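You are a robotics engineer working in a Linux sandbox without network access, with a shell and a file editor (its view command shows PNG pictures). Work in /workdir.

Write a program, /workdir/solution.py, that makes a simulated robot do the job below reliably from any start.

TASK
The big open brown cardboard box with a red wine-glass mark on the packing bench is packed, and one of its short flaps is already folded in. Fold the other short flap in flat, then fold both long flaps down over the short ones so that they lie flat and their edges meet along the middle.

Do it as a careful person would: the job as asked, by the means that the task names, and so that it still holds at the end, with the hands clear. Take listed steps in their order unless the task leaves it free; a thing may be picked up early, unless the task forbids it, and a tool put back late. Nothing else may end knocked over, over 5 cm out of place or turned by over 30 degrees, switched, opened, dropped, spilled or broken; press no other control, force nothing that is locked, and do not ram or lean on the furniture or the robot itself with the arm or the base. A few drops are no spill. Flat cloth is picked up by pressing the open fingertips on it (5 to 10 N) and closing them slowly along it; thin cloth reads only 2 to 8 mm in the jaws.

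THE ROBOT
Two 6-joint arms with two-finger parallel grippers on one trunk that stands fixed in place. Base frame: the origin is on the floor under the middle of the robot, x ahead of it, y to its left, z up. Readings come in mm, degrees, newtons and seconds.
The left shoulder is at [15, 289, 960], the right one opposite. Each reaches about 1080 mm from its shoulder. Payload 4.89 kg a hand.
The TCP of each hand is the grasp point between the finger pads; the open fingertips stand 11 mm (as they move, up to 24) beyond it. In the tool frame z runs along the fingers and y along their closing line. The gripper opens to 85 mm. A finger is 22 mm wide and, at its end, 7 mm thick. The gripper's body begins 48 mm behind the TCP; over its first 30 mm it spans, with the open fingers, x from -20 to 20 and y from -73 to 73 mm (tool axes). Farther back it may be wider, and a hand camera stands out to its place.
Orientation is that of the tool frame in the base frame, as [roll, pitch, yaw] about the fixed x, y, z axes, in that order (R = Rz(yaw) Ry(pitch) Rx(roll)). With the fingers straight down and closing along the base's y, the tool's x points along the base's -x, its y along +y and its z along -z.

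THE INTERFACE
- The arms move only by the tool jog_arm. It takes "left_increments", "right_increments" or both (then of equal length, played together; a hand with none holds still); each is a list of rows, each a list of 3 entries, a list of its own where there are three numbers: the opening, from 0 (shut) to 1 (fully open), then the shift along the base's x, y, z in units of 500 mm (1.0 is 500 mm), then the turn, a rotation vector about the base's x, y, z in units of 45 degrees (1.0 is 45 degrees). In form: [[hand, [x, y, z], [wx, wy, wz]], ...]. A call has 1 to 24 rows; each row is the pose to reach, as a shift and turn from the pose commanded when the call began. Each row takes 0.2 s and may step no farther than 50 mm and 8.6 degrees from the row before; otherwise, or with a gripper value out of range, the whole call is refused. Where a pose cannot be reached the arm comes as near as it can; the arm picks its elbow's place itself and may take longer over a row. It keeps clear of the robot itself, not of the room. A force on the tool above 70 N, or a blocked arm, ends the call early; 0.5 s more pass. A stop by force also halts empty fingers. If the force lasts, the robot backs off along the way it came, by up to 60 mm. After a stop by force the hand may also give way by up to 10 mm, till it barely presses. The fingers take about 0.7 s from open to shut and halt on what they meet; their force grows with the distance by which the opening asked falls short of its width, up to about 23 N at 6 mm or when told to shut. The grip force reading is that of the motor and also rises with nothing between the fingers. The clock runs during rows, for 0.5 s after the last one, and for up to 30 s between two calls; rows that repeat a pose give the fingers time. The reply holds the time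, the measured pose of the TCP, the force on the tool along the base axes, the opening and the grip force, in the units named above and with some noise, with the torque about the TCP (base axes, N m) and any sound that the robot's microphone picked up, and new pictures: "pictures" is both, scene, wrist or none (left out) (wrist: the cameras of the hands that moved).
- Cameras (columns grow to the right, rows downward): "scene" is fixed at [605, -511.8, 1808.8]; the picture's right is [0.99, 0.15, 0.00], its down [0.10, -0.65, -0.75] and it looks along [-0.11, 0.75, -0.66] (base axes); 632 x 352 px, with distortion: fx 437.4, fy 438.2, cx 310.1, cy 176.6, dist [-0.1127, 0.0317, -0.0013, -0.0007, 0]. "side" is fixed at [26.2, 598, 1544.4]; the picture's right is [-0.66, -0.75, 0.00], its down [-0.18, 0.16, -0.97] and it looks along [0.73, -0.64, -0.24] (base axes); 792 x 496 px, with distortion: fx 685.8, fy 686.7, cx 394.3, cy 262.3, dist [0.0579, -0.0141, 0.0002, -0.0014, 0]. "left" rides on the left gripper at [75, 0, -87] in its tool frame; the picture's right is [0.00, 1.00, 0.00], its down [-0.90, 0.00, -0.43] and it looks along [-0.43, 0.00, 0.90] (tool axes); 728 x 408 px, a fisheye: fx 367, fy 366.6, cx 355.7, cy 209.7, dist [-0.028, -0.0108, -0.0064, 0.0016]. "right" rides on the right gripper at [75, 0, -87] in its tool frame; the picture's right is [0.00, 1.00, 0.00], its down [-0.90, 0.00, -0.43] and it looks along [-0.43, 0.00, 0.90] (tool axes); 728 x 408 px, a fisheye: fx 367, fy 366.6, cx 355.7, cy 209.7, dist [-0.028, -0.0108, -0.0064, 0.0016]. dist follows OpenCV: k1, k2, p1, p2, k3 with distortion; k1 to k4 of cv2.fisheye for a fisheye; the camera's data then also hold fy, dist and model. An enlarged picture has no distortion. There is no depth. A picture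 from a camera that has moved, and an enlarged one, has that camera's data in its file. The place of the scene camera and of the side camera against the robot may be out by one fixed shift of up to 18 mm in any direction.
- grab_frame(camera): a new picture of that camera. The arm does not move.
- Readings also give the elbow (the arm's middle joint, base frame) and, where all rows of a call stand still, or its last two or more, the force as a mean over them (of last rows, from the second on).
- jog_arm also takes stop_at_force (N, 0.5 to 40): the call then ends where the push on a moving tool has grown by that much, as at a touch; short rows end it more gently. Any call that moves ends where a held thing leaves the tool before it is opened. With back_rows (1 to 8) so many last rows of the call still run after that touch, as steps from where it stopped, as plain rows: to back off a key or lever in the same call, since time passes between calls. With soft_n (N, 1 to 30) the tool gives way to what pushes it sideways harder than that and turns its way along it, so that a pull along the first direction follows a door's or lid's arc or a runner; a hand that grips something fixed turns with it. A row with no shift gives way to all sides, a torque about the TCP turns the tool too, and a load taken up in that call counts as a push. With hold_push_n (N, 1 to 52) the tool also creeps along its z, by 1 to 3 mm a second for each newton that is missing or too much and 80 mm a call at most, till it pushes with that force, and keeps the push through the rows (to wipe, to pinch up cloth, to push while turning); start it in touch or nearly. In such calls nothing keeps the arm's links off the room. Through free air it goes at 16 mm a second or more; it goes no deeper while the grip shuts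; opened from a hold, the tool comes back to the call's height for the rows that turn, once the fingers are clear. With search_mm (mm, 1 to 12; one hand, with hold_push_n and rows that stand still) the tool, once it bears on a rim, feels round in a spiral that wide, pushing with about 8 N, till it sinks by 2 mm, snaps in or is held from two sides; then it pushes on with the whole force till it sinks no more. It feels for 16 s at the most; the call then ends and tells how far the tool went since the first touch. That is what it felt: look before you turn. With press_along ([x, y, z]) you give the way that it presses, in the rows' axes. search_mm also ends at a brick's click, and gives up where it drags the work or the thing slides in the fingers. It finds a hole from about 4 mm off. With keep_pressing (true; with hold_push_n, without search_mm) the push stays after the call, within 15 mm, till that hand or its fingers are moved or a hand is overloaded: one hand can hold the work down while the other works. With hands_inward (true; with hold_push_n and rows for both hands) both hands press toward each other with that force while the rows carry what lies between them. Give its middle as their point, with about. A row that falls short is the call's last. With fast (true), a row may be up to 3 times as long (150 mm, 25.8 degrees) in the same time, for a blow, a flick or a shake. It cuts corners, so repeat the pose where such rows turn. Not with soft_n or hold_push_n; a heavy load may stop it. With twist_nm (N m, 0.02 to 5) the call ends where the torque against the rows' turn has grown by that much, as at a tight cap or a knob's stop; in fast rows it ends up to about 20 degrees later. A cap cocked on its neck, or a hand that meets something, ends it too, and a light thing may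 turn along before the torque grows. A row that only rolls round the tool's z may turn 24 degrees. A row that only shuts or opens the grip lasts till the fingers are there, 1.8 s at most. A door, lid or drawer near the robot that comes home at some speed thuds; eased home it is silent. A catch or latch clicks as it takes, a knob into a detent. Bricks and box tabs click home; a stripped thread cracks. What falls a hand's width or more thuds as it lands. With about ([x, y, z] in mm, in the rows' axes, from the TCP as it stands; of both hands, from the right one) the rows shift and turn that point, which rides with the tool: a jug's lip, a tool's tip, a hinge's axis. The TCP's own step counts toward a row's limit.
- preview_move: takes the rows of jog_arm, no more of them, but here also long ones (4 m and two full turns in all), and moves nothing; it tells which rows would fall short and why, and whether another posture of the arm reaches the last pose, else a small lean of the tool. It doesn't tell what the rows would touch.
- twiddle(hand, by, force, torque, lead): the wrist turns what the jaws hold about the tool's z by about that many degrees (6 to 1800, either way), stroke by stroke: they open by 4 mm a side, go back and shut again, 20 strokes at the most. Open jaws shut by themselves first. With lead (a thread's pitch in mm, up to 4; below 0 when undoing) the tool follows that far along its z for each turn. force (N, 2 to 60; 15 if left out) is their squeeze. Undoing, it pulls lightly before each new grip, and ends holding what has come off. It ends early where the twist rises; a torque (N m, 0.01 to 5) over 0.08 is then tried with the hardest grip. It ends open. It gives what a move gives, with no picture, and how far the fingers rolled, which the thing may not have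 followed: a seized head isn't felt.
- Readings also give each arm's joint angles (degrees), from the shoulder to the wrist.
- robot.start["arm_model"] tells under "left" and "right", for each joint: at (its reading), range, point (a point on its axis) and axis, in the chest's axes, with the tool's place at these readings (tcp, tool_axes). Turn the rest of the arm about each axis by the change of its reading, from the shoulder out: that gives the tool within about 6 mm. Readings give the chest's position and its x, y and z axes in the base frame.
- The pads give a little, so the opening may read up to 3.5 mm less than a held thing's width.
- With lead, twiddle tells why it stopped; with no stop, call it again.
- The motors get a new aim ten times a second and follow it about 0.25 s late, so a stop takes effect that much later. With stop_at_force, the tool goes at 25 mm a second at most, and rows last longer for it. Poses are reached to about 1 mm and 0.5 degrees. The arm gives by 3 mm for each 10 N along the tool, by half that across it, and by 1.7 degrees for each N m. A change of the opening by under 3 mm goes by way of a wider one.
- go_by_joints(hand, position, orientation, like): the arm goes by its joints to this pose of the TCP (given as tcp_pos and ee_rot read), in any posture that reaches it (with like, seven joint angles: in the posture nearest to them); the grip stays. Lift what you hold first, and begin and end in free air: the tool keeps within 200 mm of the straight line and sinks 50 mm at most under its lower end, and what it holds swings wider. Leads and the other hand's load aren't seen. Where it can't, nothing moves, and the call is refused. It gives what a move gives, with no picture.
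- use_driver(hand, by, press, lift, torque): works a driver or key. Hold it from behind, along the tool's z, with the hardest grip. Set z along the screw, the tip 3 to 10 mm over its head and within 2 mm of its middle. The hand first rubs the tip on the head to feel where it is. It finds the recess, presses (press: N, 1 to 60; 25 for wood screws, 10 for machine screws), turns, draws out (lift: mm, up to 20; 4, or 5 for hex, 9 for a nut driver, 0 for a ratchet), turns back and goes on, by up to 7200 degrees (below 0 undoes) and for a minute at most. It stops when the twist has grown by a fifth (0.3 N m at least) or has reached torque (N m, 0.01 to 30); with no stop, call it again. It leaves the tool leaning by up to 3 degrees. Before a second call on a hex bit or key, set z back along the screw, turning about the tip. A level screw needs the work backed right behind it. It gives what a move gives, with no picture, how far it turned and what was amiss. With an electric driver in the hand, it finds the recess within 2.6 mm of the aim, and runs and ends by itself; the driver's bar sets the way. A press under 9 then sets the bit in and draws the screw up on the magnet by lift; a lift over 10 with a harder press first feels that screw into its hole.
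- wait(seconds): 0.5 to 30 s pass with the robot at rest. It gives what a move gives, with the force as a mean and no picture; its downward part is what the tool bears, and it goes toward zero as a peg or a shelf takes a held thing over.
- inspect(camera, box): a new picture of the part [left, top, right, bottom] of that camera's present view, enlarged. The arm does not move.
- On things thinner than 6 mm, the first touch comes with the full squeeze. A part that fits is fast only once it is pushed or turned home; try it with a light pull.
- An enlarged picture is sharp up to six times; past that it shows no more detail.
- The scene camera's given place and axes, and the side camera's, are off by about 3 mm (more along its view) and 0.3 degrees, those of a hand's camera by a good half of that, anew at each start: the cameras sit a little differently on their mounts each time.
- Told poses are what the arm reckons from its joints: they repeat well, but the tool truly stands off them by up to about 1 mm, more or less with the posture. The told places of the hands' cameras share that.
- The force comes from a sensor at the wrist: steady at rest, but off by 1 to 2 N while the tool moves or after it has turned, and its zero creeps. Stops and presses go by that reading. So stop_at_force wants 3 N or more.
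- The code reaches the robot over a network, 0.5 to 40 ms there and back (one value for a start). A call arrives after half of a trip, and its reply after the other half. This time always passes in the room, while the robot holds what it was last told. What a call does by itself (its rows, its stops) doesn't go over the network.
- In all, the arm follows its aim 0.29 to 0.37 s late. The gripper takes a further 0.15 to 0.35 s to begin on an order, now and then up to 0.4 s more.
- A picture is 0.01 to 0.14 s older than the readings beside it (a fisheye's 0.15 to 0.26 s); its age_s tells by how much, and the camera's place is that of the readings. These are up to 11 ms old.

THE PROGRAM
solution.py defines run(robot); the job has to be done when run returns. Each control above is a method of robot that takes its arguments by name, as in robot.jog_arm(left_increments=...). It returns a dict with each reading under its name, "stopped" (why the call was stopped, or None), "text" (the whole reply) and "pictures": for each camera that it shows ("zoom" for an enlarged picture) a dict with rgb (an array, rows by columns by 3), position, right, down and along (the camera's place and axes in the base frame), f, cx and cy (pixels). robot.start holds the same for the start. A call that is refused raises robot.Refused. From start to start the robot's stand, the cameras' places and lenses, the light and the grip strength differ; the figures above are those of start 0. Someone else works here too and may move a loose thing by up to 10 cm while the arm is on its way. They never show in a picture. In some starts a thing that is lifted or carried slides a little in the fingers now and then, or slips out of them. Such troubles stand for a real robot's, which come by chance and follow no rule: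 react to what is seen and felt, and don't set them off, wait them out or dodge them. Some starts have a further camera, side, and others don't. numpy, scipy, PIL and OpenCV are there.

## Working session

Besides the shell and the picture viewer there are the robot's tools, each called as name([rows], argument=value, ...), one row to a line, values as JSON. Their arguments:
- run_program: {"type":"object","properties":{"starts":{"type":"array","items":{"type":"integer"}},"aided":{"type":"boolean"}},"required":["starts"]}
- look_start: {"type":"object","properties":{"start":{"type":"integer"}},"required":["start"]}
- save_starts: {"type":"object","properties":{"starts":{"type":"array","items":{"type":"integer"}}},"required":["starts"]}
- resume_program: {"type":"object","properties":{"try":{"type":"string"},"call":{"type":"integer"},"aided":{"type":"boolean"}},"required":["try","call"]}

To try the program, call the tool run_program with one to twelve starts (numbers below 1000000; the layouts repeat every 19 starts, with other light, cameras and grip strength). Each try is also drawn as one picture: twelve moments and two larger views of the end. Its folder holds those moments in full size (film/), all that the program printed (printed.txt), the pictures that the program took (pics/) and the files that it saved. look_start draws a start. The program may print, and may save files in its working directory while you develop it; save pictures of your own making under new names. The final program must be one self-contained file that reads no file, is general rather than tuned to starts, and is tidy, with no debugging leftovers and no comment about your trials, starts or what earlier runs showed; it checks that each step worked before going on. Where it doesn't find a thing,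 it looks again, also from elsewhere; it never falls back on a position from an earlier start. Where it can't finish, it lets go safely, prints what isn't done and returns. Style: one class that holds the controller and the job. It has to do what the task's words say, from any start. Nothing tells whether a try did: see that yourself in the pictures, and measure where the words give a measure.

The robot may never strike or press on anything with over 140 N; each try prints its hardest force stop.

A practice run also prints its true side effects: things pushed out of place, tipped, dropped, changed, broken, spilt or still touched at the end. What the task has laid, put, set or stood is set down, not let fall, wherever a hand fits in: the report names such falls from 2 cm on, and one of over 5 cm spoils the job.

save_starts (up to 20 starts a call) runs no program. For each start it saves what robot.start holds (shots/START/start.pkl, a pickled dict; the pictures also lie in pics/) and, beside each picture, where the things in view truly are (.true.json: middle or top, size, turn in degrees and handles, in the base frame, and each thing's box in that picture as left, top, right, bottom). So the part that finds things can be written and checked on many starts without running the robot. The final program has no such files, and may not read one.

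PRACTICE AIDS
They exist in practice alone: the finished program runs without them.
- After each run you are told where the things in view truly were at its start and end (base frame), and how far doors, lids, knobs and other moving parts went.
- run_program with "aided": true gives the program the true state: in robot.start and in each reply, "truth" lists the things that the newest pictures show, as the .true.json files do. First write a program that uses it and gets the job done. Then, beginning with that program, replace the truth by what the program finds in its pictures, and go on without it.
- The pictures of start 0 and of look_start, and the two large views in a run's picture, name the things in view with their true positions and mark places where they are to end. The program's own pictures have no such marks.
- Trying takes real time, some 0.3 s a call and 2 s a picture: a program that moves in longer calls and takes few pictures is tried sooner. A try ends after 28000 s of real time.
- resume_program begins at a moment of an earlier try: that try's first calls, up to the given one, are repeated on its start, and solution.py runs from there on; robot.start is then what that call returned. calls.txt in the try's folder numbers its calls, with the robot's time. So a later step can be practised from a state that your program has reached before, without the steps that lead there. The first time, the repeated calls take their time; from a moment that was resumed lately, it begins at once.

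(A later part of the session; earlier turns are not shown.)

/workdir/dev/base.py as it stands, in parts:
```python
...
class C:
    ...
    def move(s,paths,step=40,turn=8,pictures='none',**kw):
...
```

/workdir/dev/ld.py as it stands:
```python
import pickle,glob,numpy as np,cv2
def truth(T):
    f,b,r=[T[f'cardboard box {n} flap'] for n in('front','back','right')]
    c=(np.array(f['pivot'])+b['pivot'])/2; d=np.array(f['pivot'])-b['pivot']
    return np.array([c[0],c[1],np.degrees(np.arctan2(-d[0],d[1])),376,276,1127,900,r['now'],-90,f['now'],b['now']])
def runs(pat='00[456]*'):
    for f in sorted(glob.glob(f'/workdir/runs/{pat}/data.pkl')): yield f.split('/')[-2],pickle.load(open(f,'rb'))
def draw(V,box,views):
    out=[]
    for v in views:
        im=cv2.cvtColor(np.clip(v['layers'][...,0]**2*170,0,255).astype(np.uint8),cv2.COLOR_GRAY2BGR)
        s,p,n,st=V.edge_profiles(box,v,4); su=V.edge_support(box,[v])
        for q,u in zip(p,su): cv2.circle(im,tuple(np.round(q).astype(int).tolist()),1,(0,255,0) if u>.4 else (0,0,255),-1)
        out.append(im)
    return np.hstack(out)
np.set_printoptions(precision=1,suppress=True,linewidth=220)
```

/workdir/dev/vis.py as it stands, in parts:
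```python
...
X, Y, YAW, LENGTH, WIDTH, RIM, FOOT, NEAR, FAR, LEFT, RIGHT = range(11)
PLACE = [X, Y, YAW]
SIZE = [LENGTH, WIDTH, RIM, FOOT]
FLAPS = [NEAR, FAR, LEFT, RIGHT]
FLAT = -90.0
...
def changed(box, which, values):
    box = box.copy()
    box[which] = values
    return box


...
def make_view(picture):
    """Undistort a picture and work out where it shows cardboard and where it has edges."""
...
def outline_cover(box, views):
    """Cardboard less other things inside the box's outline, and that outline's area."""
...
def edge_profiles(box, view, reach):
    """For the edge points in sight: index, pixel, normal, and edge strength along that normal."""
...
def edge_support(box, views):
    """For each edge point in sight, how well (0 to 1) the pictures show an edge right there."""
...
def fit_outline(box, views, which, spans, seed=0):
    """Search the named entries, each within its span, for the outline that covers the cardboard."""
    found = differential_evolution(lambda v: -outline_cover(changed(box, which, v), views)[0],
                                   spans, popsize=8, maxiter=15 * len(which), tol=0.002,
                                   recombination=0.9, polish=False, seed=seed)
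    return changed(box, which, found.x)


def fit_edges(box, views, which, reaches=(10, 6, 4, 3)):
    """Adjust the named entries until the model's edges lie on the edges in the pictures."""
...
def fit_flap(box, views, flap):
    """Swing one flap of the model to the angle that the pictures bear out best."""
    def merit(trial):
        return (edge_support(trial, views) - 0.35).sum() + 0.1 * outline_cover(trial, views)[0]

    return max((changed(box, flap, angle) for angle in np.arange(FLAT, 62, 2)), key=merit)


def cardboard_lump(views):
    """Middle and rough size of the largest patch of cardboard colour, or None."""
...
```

```bash
cd /workdir; cat > dev/t2.py <<'E'
from ld import *; import vis as V,time,sys
from vis import *
cv2.setNumThreads(1)
part=int(sys.argv[1]); k=0
for name,D in runs():
    for i,d in enumerate(D):
        if d['tag'] not in('survey','moved'): continue
        k+=1
        if k%2!=part: continue
        t=truth(d['truth']); views=[V.make_view(p) for p in d['pics'].values()]
        (x,y,z),s=cardboard_lump(views)
        for yaw in ((0,90,180) if k<7 else (0,)):
            t0=time.time()
            box=np.array([x,y,yaw,1.35*s,.9*s,z,z-.85*s,5,FLAT,5,5]); span=np.array([.5*s,.5*s,50,.45*s,.3*s,.35*s,.45*s,25,0,25,25])
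            which=PLACE+SIZE+[NEAR,LEFT,RIGHT]
            b0=fit_outline(box,views,which,np.c_[box-span,box+span][which]); t1=time.time()
            b=fit_edges(b0,views,which,(16,12,8,6))
            for f in FLAPS: b=fit_flap(b,views,f)
            b=fit_edges(b,views,PLACE+SIZE+FLAPS)
            c,a=outline_cover(b,views)
            print(name,i,yaw,round(t1-t0,1),b0-t,b-t,round(edge_support(b,views).mean(),2),round(c/a,2),flush=True)
E
cd dev; export OMP_NUM_THREADS=1 OPENBLAS_NUM_THREADS=1; python3 t2.py 0 > o0 & python3 t2.py 1 > o1; wait; cat o0 o1
```

```text
004_start10 1 0 0.9 [ -0.6  -2.4  -0.4 -10.8  -9.6  -4.2   1.   -0.4   0.    3.2   3.8] [-2.3 -4.5 -0.3 -0.9 -2.4 -3.4 -3.  -1.9 -1.6  1.  -0.7] 0.72 0.88
004_start10 1 90 0.8 [-77.4  17.7  84.8 -49.5 -85.3  36.7  -9.7   1.5   0.  -25.4 -10.7] [-100.8   22.9   88.1  -42.6 -108.    52.1   -8.9   -0.7   68.5  -23.2    1.7] 0.47 0.82
004_start10 1 180 1.0 [ -50.1   -0.6  179.3 -110.4    3.1  -20.4    2.   -24.9    0.     1.2    5.3] [ -72.    -3.8  179.8 -140.3   -1.9   -4.    -1.   -21.6   92.9   -3.     2.7] 0.64 0.9
004_start12 1 0 0.8 [ -1.2   1.2  -0.5 -16.3  -6.3  -0.7  -0.4 -10.6   0.    2.    1.3] [ 0.7 -1.2  0.1  1.  -2.  -1.4 -2.7 -1.7 -1.8  0.9 -0.8] 0.71 0.88
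004_start12 1 90 0.8 [-61.5  19.5  84.2 -51.1 -55.3  24.8   5.5   1.5   0.  -20.3 -22. ] [-50.3  13.5  84.7 -45.  -29.2 -29.3 -17.6  -5.4  95.2  -5.1 -11.5] 0.53 0.83
004_start12 1 180 0.8 [-41.9   2.1 178.8 -95.8   7.2 -17.7  16.7 -24.5   0.   -0.4   3.8] [  0.7  -1.3 180.1   0.8  -1.8  -1.5  -3.6 -96.7  93.4  -2.8   2.9] 0.71 0.88
004_start3 1 0 0.7 [ -4.4  -0.1  -0.6 -15.   -7.2  -0.4   2.8 -12.8   0.    0.2   1.4] [-1.  -1.8 -0.2 -1.2 -2.6 -1.2  3.6 -1.  -2.2  1.7 -0. ] 0.7 0.88
004_start3 1 90 0.8 [-74.1  -0.1  91.8 -86.9 -53.5  23.9   7.   -3.    0.  -24.4 -23.4] [ -76.5   -4.9   89.7 -104.4  -49.7    2.9   10.6   19.6   98.3   -6.5  -12.5] 0.56 0.92
004_start3 1 180 1.0 [-44.7  -4.9 181.1 -99.8   3.3 -21.7   8.6 -24.9   0.    0.4   2.3] [-40.8  -1.5 180.1 -78.7  -0.2  -3.    7.9 -38.7  93.3  -2.8   3.4] 0.56 0.9
004_start5 1 0 0.8 [ -1.   -1.3   0.1  -8.3  -9.1  -2.1  11.2 -13.4   0.    6.2   1.4] [-0.7 -0.8  0.1  0.1 -2.1 -0.7  1.1 -2.  -1.3  0.2  0.1] 0.72 0.88
004_start7 1 0 0.8 [ -3.1   5.6  -0.6 -15.9  -8.3  -0.8   3.6 -15.7   0.    2.3  -0.4] [-0.1  3.5  0.3  1.2 -1.8 -2.1 -2.7 -2.2 -1.7  0.5 -0.2] 0.72 0.88
004_start9 1 0 0.7 [  0.6   3.2   0.3  -9.3  -9.   -4.7  -3.9 -15.7   0.    0.3   3.6] [ 1.1  0.9  0.   2.  -1.5 -3.4 -2.7 -2.2 -1.6  0.6  0.5] 0.72 0.88
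005_start13 3 0 0.6 [  2.4  -0.   -0.3  -9.9  -4.8  -3.6   6.3 -13.7   0.    2.1   0.3] [ 1.8 -0.8 -0.1  1.  -1.4 -2.  -2.1 -2.1 -1.9  0.6 -0. ] 0.72 0.9
005_start14 3 0 0.6 [ -1.7   2.7  -0.8 -15.3  -8.8  -2.    4.2   0.2   0.    2.9   1.7] [-0.7  0.2 -0.3 -0.3 -3.3 -1.7  0.5 -2.4 -2.2  0.5  0. ] 0.71 0.9
006_start15 3 0 0.7 [  1.7  -3.8  -0.3 -10.5  -3.7   0.9  15.8  -3.5   0.    1.5  -2.3] [ 0.9 -0.1 -0.1 -0.7 -8.1  3.1  5.5 -1.6 -2.9  0.6 -0.5] 0.74 0.9
006_start16 3 0 0.9 [ -2.6   3.   -0.3 -13.7  -7.6  -1.4   8.8  -2.4   0.    0.6   3.5] [-0.7 -1.2 -0.1 -0.3 -0.9  0.1  0.2 -1.2 -1.1  0.5 -1.2] 0.74 0.85
006_start17 3 0 0.7 [  1.    0.9   0.   -7.1  -7.4  -5.2  10.  -21.7   0.    1.1   1.2] [ 0.9 -1.2  0.2  1.5 -1.6 -3.4 -2.2 -2.1 -1.8  1.  -2.4] 0.75 0.87
006_start18 3 0 1.0 [ -0.9  -4.6  -0.1 -12.3  -6.   -2.2   6.4  -1.3   0.    0.1  -0.2] [ 1.3 -2.3 -0.3  0.1 -7.  -1.2  0.6 -1.8 -3.   0.   2.5] 0.75 0.87
006_start20 3 0 0.8 [ -3.2  -0.6  -0.1 -16.6  -6.7   0.7   8.2   0.6   0.    2.3   1.2] [-1.4 -3.7  0.1 -0.6 -3.9  1.6 -4.3 -1.7 -1.8  1.5 -1. ] 0.7 0.86
006_start22 3 0 1.0 [  2.    1.9   0.3 -10.2  -7.   -4.7   3.5  -0.9   0.   -0.1   3.8] [ 0.4 -3.1 -0.1  0.8 -5.6 -1.9 -5.4 -1.9 -2.4 -2.1  1. ] 0.7 0.87
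004_start1 1 0 0.6 [ -1.1   2.9  -0.3 -16.2  -8.2  -0.3   6.8 -20.1   0.    1.5   3.4] [ 0.4 -0.6 -0.  -1.  -3.9 -0.9  1.  -1.7 -1.8  1.3 -0.7] 0.71 0.88
004_start1 1 90 0.5 [-76.4  20.   85.2 -57.5 -85.9  45.1  -4.3  -4.3   0.  -24.1 -19. ] [ -99.8   27.    88.9  -44.8 -106.3   54.5    3.1   -0.6   68.3  -23.    -0.3] 0.45 0.8
004_start1 1 180 1.1 [ -43.3    1.3  178.9 -110.6   10.6  -17.6    5.4  -24.2    0.    -3.4    4.4] [ -56.3  -12.2  182.4 -129.6   27.8  -17.9   -7.5  -24.9   94.4  -13.     0.7] 0.58 0.86
004_start11 1 0 0.9 [  1.5  -1.8   0.1  -8.   -2.2  -8.5  -0.8 -17.3   0.    3.1   0.6] [ 3.2 -4.7  0.1  2.1  0.6 -6.3  6.5 -1.3 -2.3  0.6 -1.2] 0.66 0.89
004_start11 1 90 0.8 [-78.2   1.5  90.7 -58.2 -78.5  26.9   3.4  -2.5   0.  -25.1 -13. ] [-64.6   3.   88.5 -73.  -35.9 -13.5  18.4 -11.7  82.5  -8.3 -12.4] 0.53 0.91
004_start11 1 180 1.3 [-44.3  -1.7 179.9 -98.7  12.8 -24.1  23.  -25.    0.    1.1   1.7] [ -64.6   -6.4  179.7 -134.2    0.9   -7.1   10.   -22.2   93.2   -3.9    2.7] 0.58 0.92
004_start2 1 0 0.9 [ -4.   -2.1   0.3 -20.1  -6.7  -3.5   4.8  -9.6   0.   -1.3   1.9] [-0.9 -2.4  0.1 -0.7 -2.6 -2.6 -2.5 -2.5 -1.5  0.2  0.8] 0.71 0.87
004_start2 1 90 0.9 [-59.    3.3  90.1 -75.4 -33.9  10.6  18.8   0.4   0.  -25.2 -24. ] [ -72.    -2.9   89.9 -101.5  -41.9   -5.3    0.7   -5.9   93.3   -9.   -12.7] 0.61 0.92
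004_start2 1 180 1.1 [ -47.6   -2.3  180.9 -105.9    8.9  -23.8    9.1  -24.8    0.     2.2    0.8] [ -70.6   -2.6  180.  -139.8   -2.1   -2.7   -0.6  -21.6   92.4   -1.3    1.8] 0.63 0.9
004_start4 1 0 0.6 [ -0.2   0.4  -0.3 -12.9  -6.2  -1.2   2.3  -9.9   0.    1.2   2.3] [ 2.1 -2.4  0.1  3.3 -0.8 -2.4 -3.  -1.8 -1.9  1.1 -0.7] 0.72 0.88
004_start6 1 0 0.7 [ -3.1  -1.1  -0.4 -13.7  -8.4  -2.9   2.9  -5.3   0.    1.8   1.2] [ 0.2 -1.8 -0.1  1.3 -2.1 -3.3 -4.1 -2.1 -2.5  0.8 -0. ] 0.73 0.88
004_start8 1 0 0.6 [ 2.3  0.9  0.4 -9.4 -3.9 -5.1  4.1 -1.2  0.   1.6  0.2] [ 1.3  0.8  0.1  2.7 -0.7 -3.1 -4.1 -2.4 -1.6 -0.3  0.4] 0.73 0.88
005_start13 1 0 0.6 [  2.    0.1   0.4 -13.2  -6.   -3.9   0.9   0.    0.    1.1   1. ] [ 2.4 -0.5  0.   1.7 -0.6 -2.7 -1.5 -2.1 -1.5 -0.1  0. ] 0.72 0.89
005_start14 1 0 0.7 [ -1.5   2.2   0.  -17.4 -10.    0.4  -3.4  -9.7   0.    3.    3.4] [-0.5 -0.2 -0.1 -0.2 -3.2 -1.2  1.7 -2.  -1.8  1.  -0.5] 0.71 0.89
006_start15 1 0 0.5 [  2.2  -4.8   0.5  -9.4  -7.9  -1.7  14.4 -13.5   0.    2.5   2.1] [ 2.9 -3.   0.2  1.2 -1.3  0.   1.8 -1.6 -1.6  0.2 -0.1] 0.72 0.89
006_start16 1 0 0.6 [ -0.3   2.4   0.2 -11.2  -7.   -1.5   2.6  -1.8   0.   -1.8   2.7] [-0.2  0.4  0.   1.2 -1.2 -2.2 -2.  -2.  -1.4 -0.1  0.1] 0.72 0.88
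006_start17 1 0 0.5 [ -0.4   0.8  -0.2 -11.4  -4.9  -5.5   3.1  -9.9   0.    2.5   0.9] [ 1.4  0.7  0.3  1.9 -1.3 -4.9 -4.7 -2.2 -1.7  0.2 -0.3] 0.73 0.88
006_start18 1 0 0.5 [  3.3  -1.4  -0.2 -10.8  -7.1  -5.4  -1.2  -6.    0.   -0.9   4.1] [ 3.  -3.  -0.1  0.5 -0.9 -3.6 -2.7 -1.8 -1.1 -0.5  0.7] 0.71 0.88
006_start20 1 0 0.5 [ -0.    0.2   0.  -11.   -8.7  -0.6   3.7  -1.9   0.    2.2   3.3] [ 0.1 -2.6 -0.1  0.2 -2.9  0.4 -1.5 -1.8 -1.9  1.2 -0.2] 0.7 0.88
006_start22 1 0 0.6 [ -0.8  -0.7   0.5 -11.3  -4.   -8.3  -0.1 -10.5   0.   -1.3   1.9] [ 1.5 -0.4  0.   2.1 -0.4 -5.3 -6.3 -2.4 -1.   0.5  0.9] 0.72 0.87
```

```bash
cd /workdir; cat > dev/e6.py <<'E'
def run(robot):
    c=C(robot)
    print(robot.preview_move(left_increments=[[1,[0.1,0,0.1],[0,0,0]],[1,[0.3,0.1,-0.1],[0,-.4,0]]]))
    print(robot.preview_move(left_increments=[[1,[0.1,0,0.1],[0,0,0]],[1,[0.3,0,0.6],[0,0,0]],[1,[0.1,0,0.1],[0,0,0]]]))
    print(robot.preview_move(left_increments=[[1,[0.,-0.6,0.],[0,0,0]]]))
    p,R=c.pose['left']
    r=c.move({'left':[(p+[50,0,300],R)]}); print(p,r['left_tcp_pos'],r['stopped'],r['text'].split('\n')[-2:])
    r=robot.jog_arm(left_increments=[[1,[0,0,-.08],[0,0,0]],[1,[0,0,-.16],[0,0,0]]]); print(r['left_tcp_pos'],r['stopped'],r['text'].split('\n')[-1:],r.get('pictures'))
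E
cat dev/base.py dev/e6.py > solution.py
cat > dev/t3.py <<'E'
from ld import *; import vis as V,time,sys
from vis import *
def q(box,views):
    s=np.concatenate([edge_profiles(box,v,7)[3] for v in views])
    c=s[:,5:10].max(1)
    return [edge_support(box,views).mean(),(edge_support(box,views)>.45).mean(),((c>=.85*s.max(1))&(c>.015)).mean(),((c>=.85*s.max(1))&(c>.03)).mean()]
rng=np.random.default_rng(0); R={}
for name,D in runs('004*'):
    for i,d in enumerate(D[2:]):
        t=truth(d['truth']); views={k:V.make_view(p) for k,p in d['pics'].items()}; vs=list(views.values())
        if d['tag']=='look':
            b=fit_edges(t if i==0 else changed(b,FLAPS,t[7:]),vs,list(range(11)) if i==0 else PLACE+FLAPS); key='look'
        else: key='own' if d['tag'].endswith(list(views)[0]) else 'idle'
        for dist in(0,8,15,30,60,100):
            for rep in range(1 if dist==0 else 4):
                a=rng.uniform(0,6.28) if rep else rng.integers(4)*np.pi/2; b2=changed(b,[0,1],b[:2]+dist*np.array([np.cos(a),np.sin(a)]))
                R.setdefault((key,dist),[]).append(q(b2,vs))
np.set_printoptions(precision=2)
for k in sorted(R): print(k,np.min(R[k],0),np.mean(R[k],0),np.max(R[k],0))
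E
cd dev; python3 t3.py
```

```text
('idle', 0) [0.59 0.64 0.65 0.56] [0.72 0.86 0.83 0.77] [0.78 0.97 0.93 0.92]
('idle', 8) [0.34 0.28 0.23 0.19] [0.52 0.57 0.52 0.49] [0.73 0.86 0.81 0.8 ]
('idle', 15) [0.27 0.16 0.13 0.09] [0.41 0.39 0.34 0.31] [0.54 0.61 0.57 0.56]
('idle', 30) [0.24 0.1  0.07 0.05] [0.36 0.29 0.25 0.21] [0.51 0.58 0.54 0.52]
('idle', 60) [0.21 0.08 0.05 0.03] [0.32 0.25 0.21 0.18] [0.51 0.52 0.48 0.46]
('idle', 100) [0.17 0.07 0.05 0.01] [0.3  0.21 0.19 0.15] [0.5  0.49 0.47 0.43]
('look', 0) [0.65 0.75 0.75 0.67] [0.73 0.87 0.84 0.79] [0.78 0.97 0.94 0.91]
('look', 8) [0.42 0.39 0.36 0.34] [0.51 0.56 0.52 0.5 ] [0.64 0.79 0.74 0.73]
('look', 15) [0.26 0.14 0.15 0.14] [0.4  0.38 0.33 0.31] [0.56 0.65 0.6  0.56]
('look', 30) [0.22 0.09 0.08 0.05] [0.35 0.29 0.25 0.21] [0.51 0.55 0.51 0.5 ]
('look', 60) [0.22 0.09 0.08 0.03] [0.32 0.25 0.21 0.18] [0.5  0.55 0.5  0.47]
('look', 100) [0.18 0.06 0.05 0.03] [0.28 0.2  0.17 0.14] [0.44 0.43 0.43 0.41]
('own', 0) [0.5  0.44 0.43 0.42] [0.62 0.72 0.67 0.63] [0.71 0.88 0.81 0.76]
('own', 8) [0.18 0.06 0.01 0.01] [0.4  0.39 0.33 0.31] [0.69 0.83 0.76 0.76]
('own', 15) [0.19 0.03 0.01 0.  ] [0.35 0.29 0.25 0.22] [0.62 0.79 0.66 0.66]
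('own', 30) [0.16 0.01 0.01 0.01] [0.31 0.22 0.2  0.15] [0.58 0.66 0.52 0.51]
('own', 60) [0.13 0.   0.   0.  ] [0.28 0.17 0.16 0.12] [0.58 0.68 0.57 0.53]
('own', 100) [0.15 0.01 0.01 0.  ] [0.28 0.16 0.15 0.11] [0.58 0.7  0.58 0.57]
```

run_program(starts=[0], aided=true)

```text
start 0: the program ran to its end; ended at 3 s after 5 calls; force stops 0; side effects: none; picture: runs/007_start0/film.png
truly, at the start (base frame, mm): cardboard box right flap middle [507.0, 70.0, 1196.0], turned to 5.0 degrees (shut -90.0, open 60.0); cardboard box front flap middle [700.0, 214.0, 1200.0], turned to 6.0 degrees (shut -90.0, open 60.0); cardboard box back flap middle [700.0, -71.0, 1200.0], turned to 4.0 degrees (shut -90.0, open 60.0)
truly, at the end (base frame, mm): cardboard box right flap middle [507.0, 70.0, 1196.0], turned to 5.0 degrees (shut -90.0, open 60.0); cardboard box front flap middle [700.0, 214.0, 1200.0], turned to 6.0 degrees (shut -90.0, open 60.0); cardboard box back flap middle [700.0, -71.0, 1200.0], turned to 4.0 degrees (shut -90.0, open 60.0)
truly, parts that move: cardboard box right flap turns from -90 (shut) to 60 (open) degrees: 5 at the start, 5 to 5 on the way, 5 at the end; cardboard box front flap turns from -90 (shut) to 60 (open) degrees: 6 at the start, 6 to 6 on the way, 6 at the end; cardboard box back flap turns from -90 (shut) to 60 (open) degrees: 4 at the start, 4 to 4 on the way, 4 at the end
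s at the shoulder); short by 256.0 mm and 0.0 degrees; another posture of the arm reaches the last pose)', 'left hand would fall short': 'row 2, 3 (row 2: joint 3 at its end (1 is at the shoulder); short by 256.0 mm and 0.0 degrees; another posture of the arm reaches the last pose)', 'truth': [{'name': 'cardboard box right flap', 'centre': [507.0, 70.0, 1196.0], 'handles': [[502.0, 70.0, 1258.0]], 'moves': 'turns', 'axis': [0.0, -1.0, 0.0], 'pivot': [513.0, 70.0, 1127.0], 'now': 5.0, 'shut_open': [-90.0, 60.0]}, {'name': 'cardboard box front flap', 'centre': [700.0, 214.0, 1200.0], 'handles': [[700.0, 221.0, 1261.0]], 'moves': 'turns', 'axis': [-1.0, 0.0, 0.0], 'pivot': [700.0, 207.0, 1132.0], 'now': 6.0, 'shut_open': [-90.0, 60.0]}, {'name': 'cardboard box back flap', 'centre': [700.0, -71.0, 1200.0], 'handles': [[700.0, -76.0, 1262.0]], 'moves': 'turns', 'axis': [1.0, 0.0, 0.0], 'pivot': [700.0, -67.0, 1132.0], 'now': 4.0, 'shut_open': [-90.0, 60.0]}], 'pictures': {}}
{'stopped': None, 'text': 'left hand would fall short: row 1 (row 1: joint 3 at its end (1 is at the shoulder); short by 80.0 mm and 0.0 degrees; no clear posture reaches the last pose from here; it does with the tool turned by [-30.0, 0.0, 0.0] degrees about the base axes)', 'left hand would fall short': 'row 1 (row 1: joint 3 at its end (1 is at the shoulder); short by 80.0 mm and 0.0 degrees; no clear posture reaches the last pose from here; it does with the tool turned by [-30.0, 0.0, 0.0] degrees about the base axes)', 'truth': [{'name': 'cardboard box right flap', 'centre': [507.0, 70.0, 1196.0], 'handles': [[502.0, 70.0, 1258.0]], 'moves': 'turns', 'axis': [0.0, -1.0, 0.0], 'pivot': [513.0, 70.0, 1127.0], 'now': 5.0, 'shut_open': [-90.0, 60.0]}, {'name': 'cardboard box front flap', 'centre': [700.0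, 214.0, 1200.0], 'handles': [[700.0, 221.0, 1261.0]], 'moves': 'turns', 'axis': [-1.0, 0.0, 0.0], 'pivot': [700.0, 207.0, 1132.0], 'now': 6.0, 'shut_open': [-90.0, 60.0]}, {'name': 'cardboard box back flap', 'centre': [700.0, -71.0, 1200.0], 'handles': [[700.0, -76.0, 1262.0]], 'moves': 'turns', 'axis': [1.0, 0.0, 0.0], 'pivot': [700.0, -67.0, 1132.0], 'now': 4.0, 'shut_open': [-90.0, 60.0]}], 'pictures': {}}
[ 343.   181.3 1419.5] [355.4, 181.6, 1494.3] None ['chest position: [-0.1, -0.1, 960.0]', 'chest axes: [[1.0, -0.0001, 0.0001], [0.0001, 1.0, -0.0001], [-0.0001, 0.0001, 1.0]]']
[355.7, 182.2, 1414.8] None ['chest axes: [[1.0, 0.0001, 0.0], [-0.0001, 1.0, 0.0], [0.0, 0.0, 1.0]]'] {}
```

```bash
cd /workdir; cut -c1-200 runs/007_start0/printed.txt
```

```text
{'stopped': None, 'text': 'every row is in reach', 'every row is in reach': '', 'truth': [{'name': 'cardboard box right flap', 'centre': [507.0, 70.0, 1196.0], 'handles': [[502.0, 70.0, 1258.0]], 'mov
{'stopped': None, 'text': 'left hand would fall short: row 2, 3 (row 2: joint 3 at its end (1 is at the shoulder); short by 256.0 mm and 0.0 degrees; another posture of the arm reaches the last pose)'
{'stopped': None, 'text': 'left hand would fall short: row 1 (row 1: joint 3 at its end (1 is at the shoulder); short by 80.0 mm and 0.0 degrees; no clear posture reaches the last pose from here; it d
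[ 343.   181.3 1419.5] [355.4, 181.6, 1494.3] None ['chest position: [-0.1, -0.1, 960.0]', 'chest axes: [[1.0, -0.0001, 0.0001], [0.0001, 1.0, -0.0001], [-0.0001, 0.0001, 1.0]]']
[355.7, 182.2, 1414.8] None ['chest axes: [[1.0, 0.0001, 0.0], [-0.0001, 1.0, 0.0], [0.0, 0.0, 1.0]]'] {}
```

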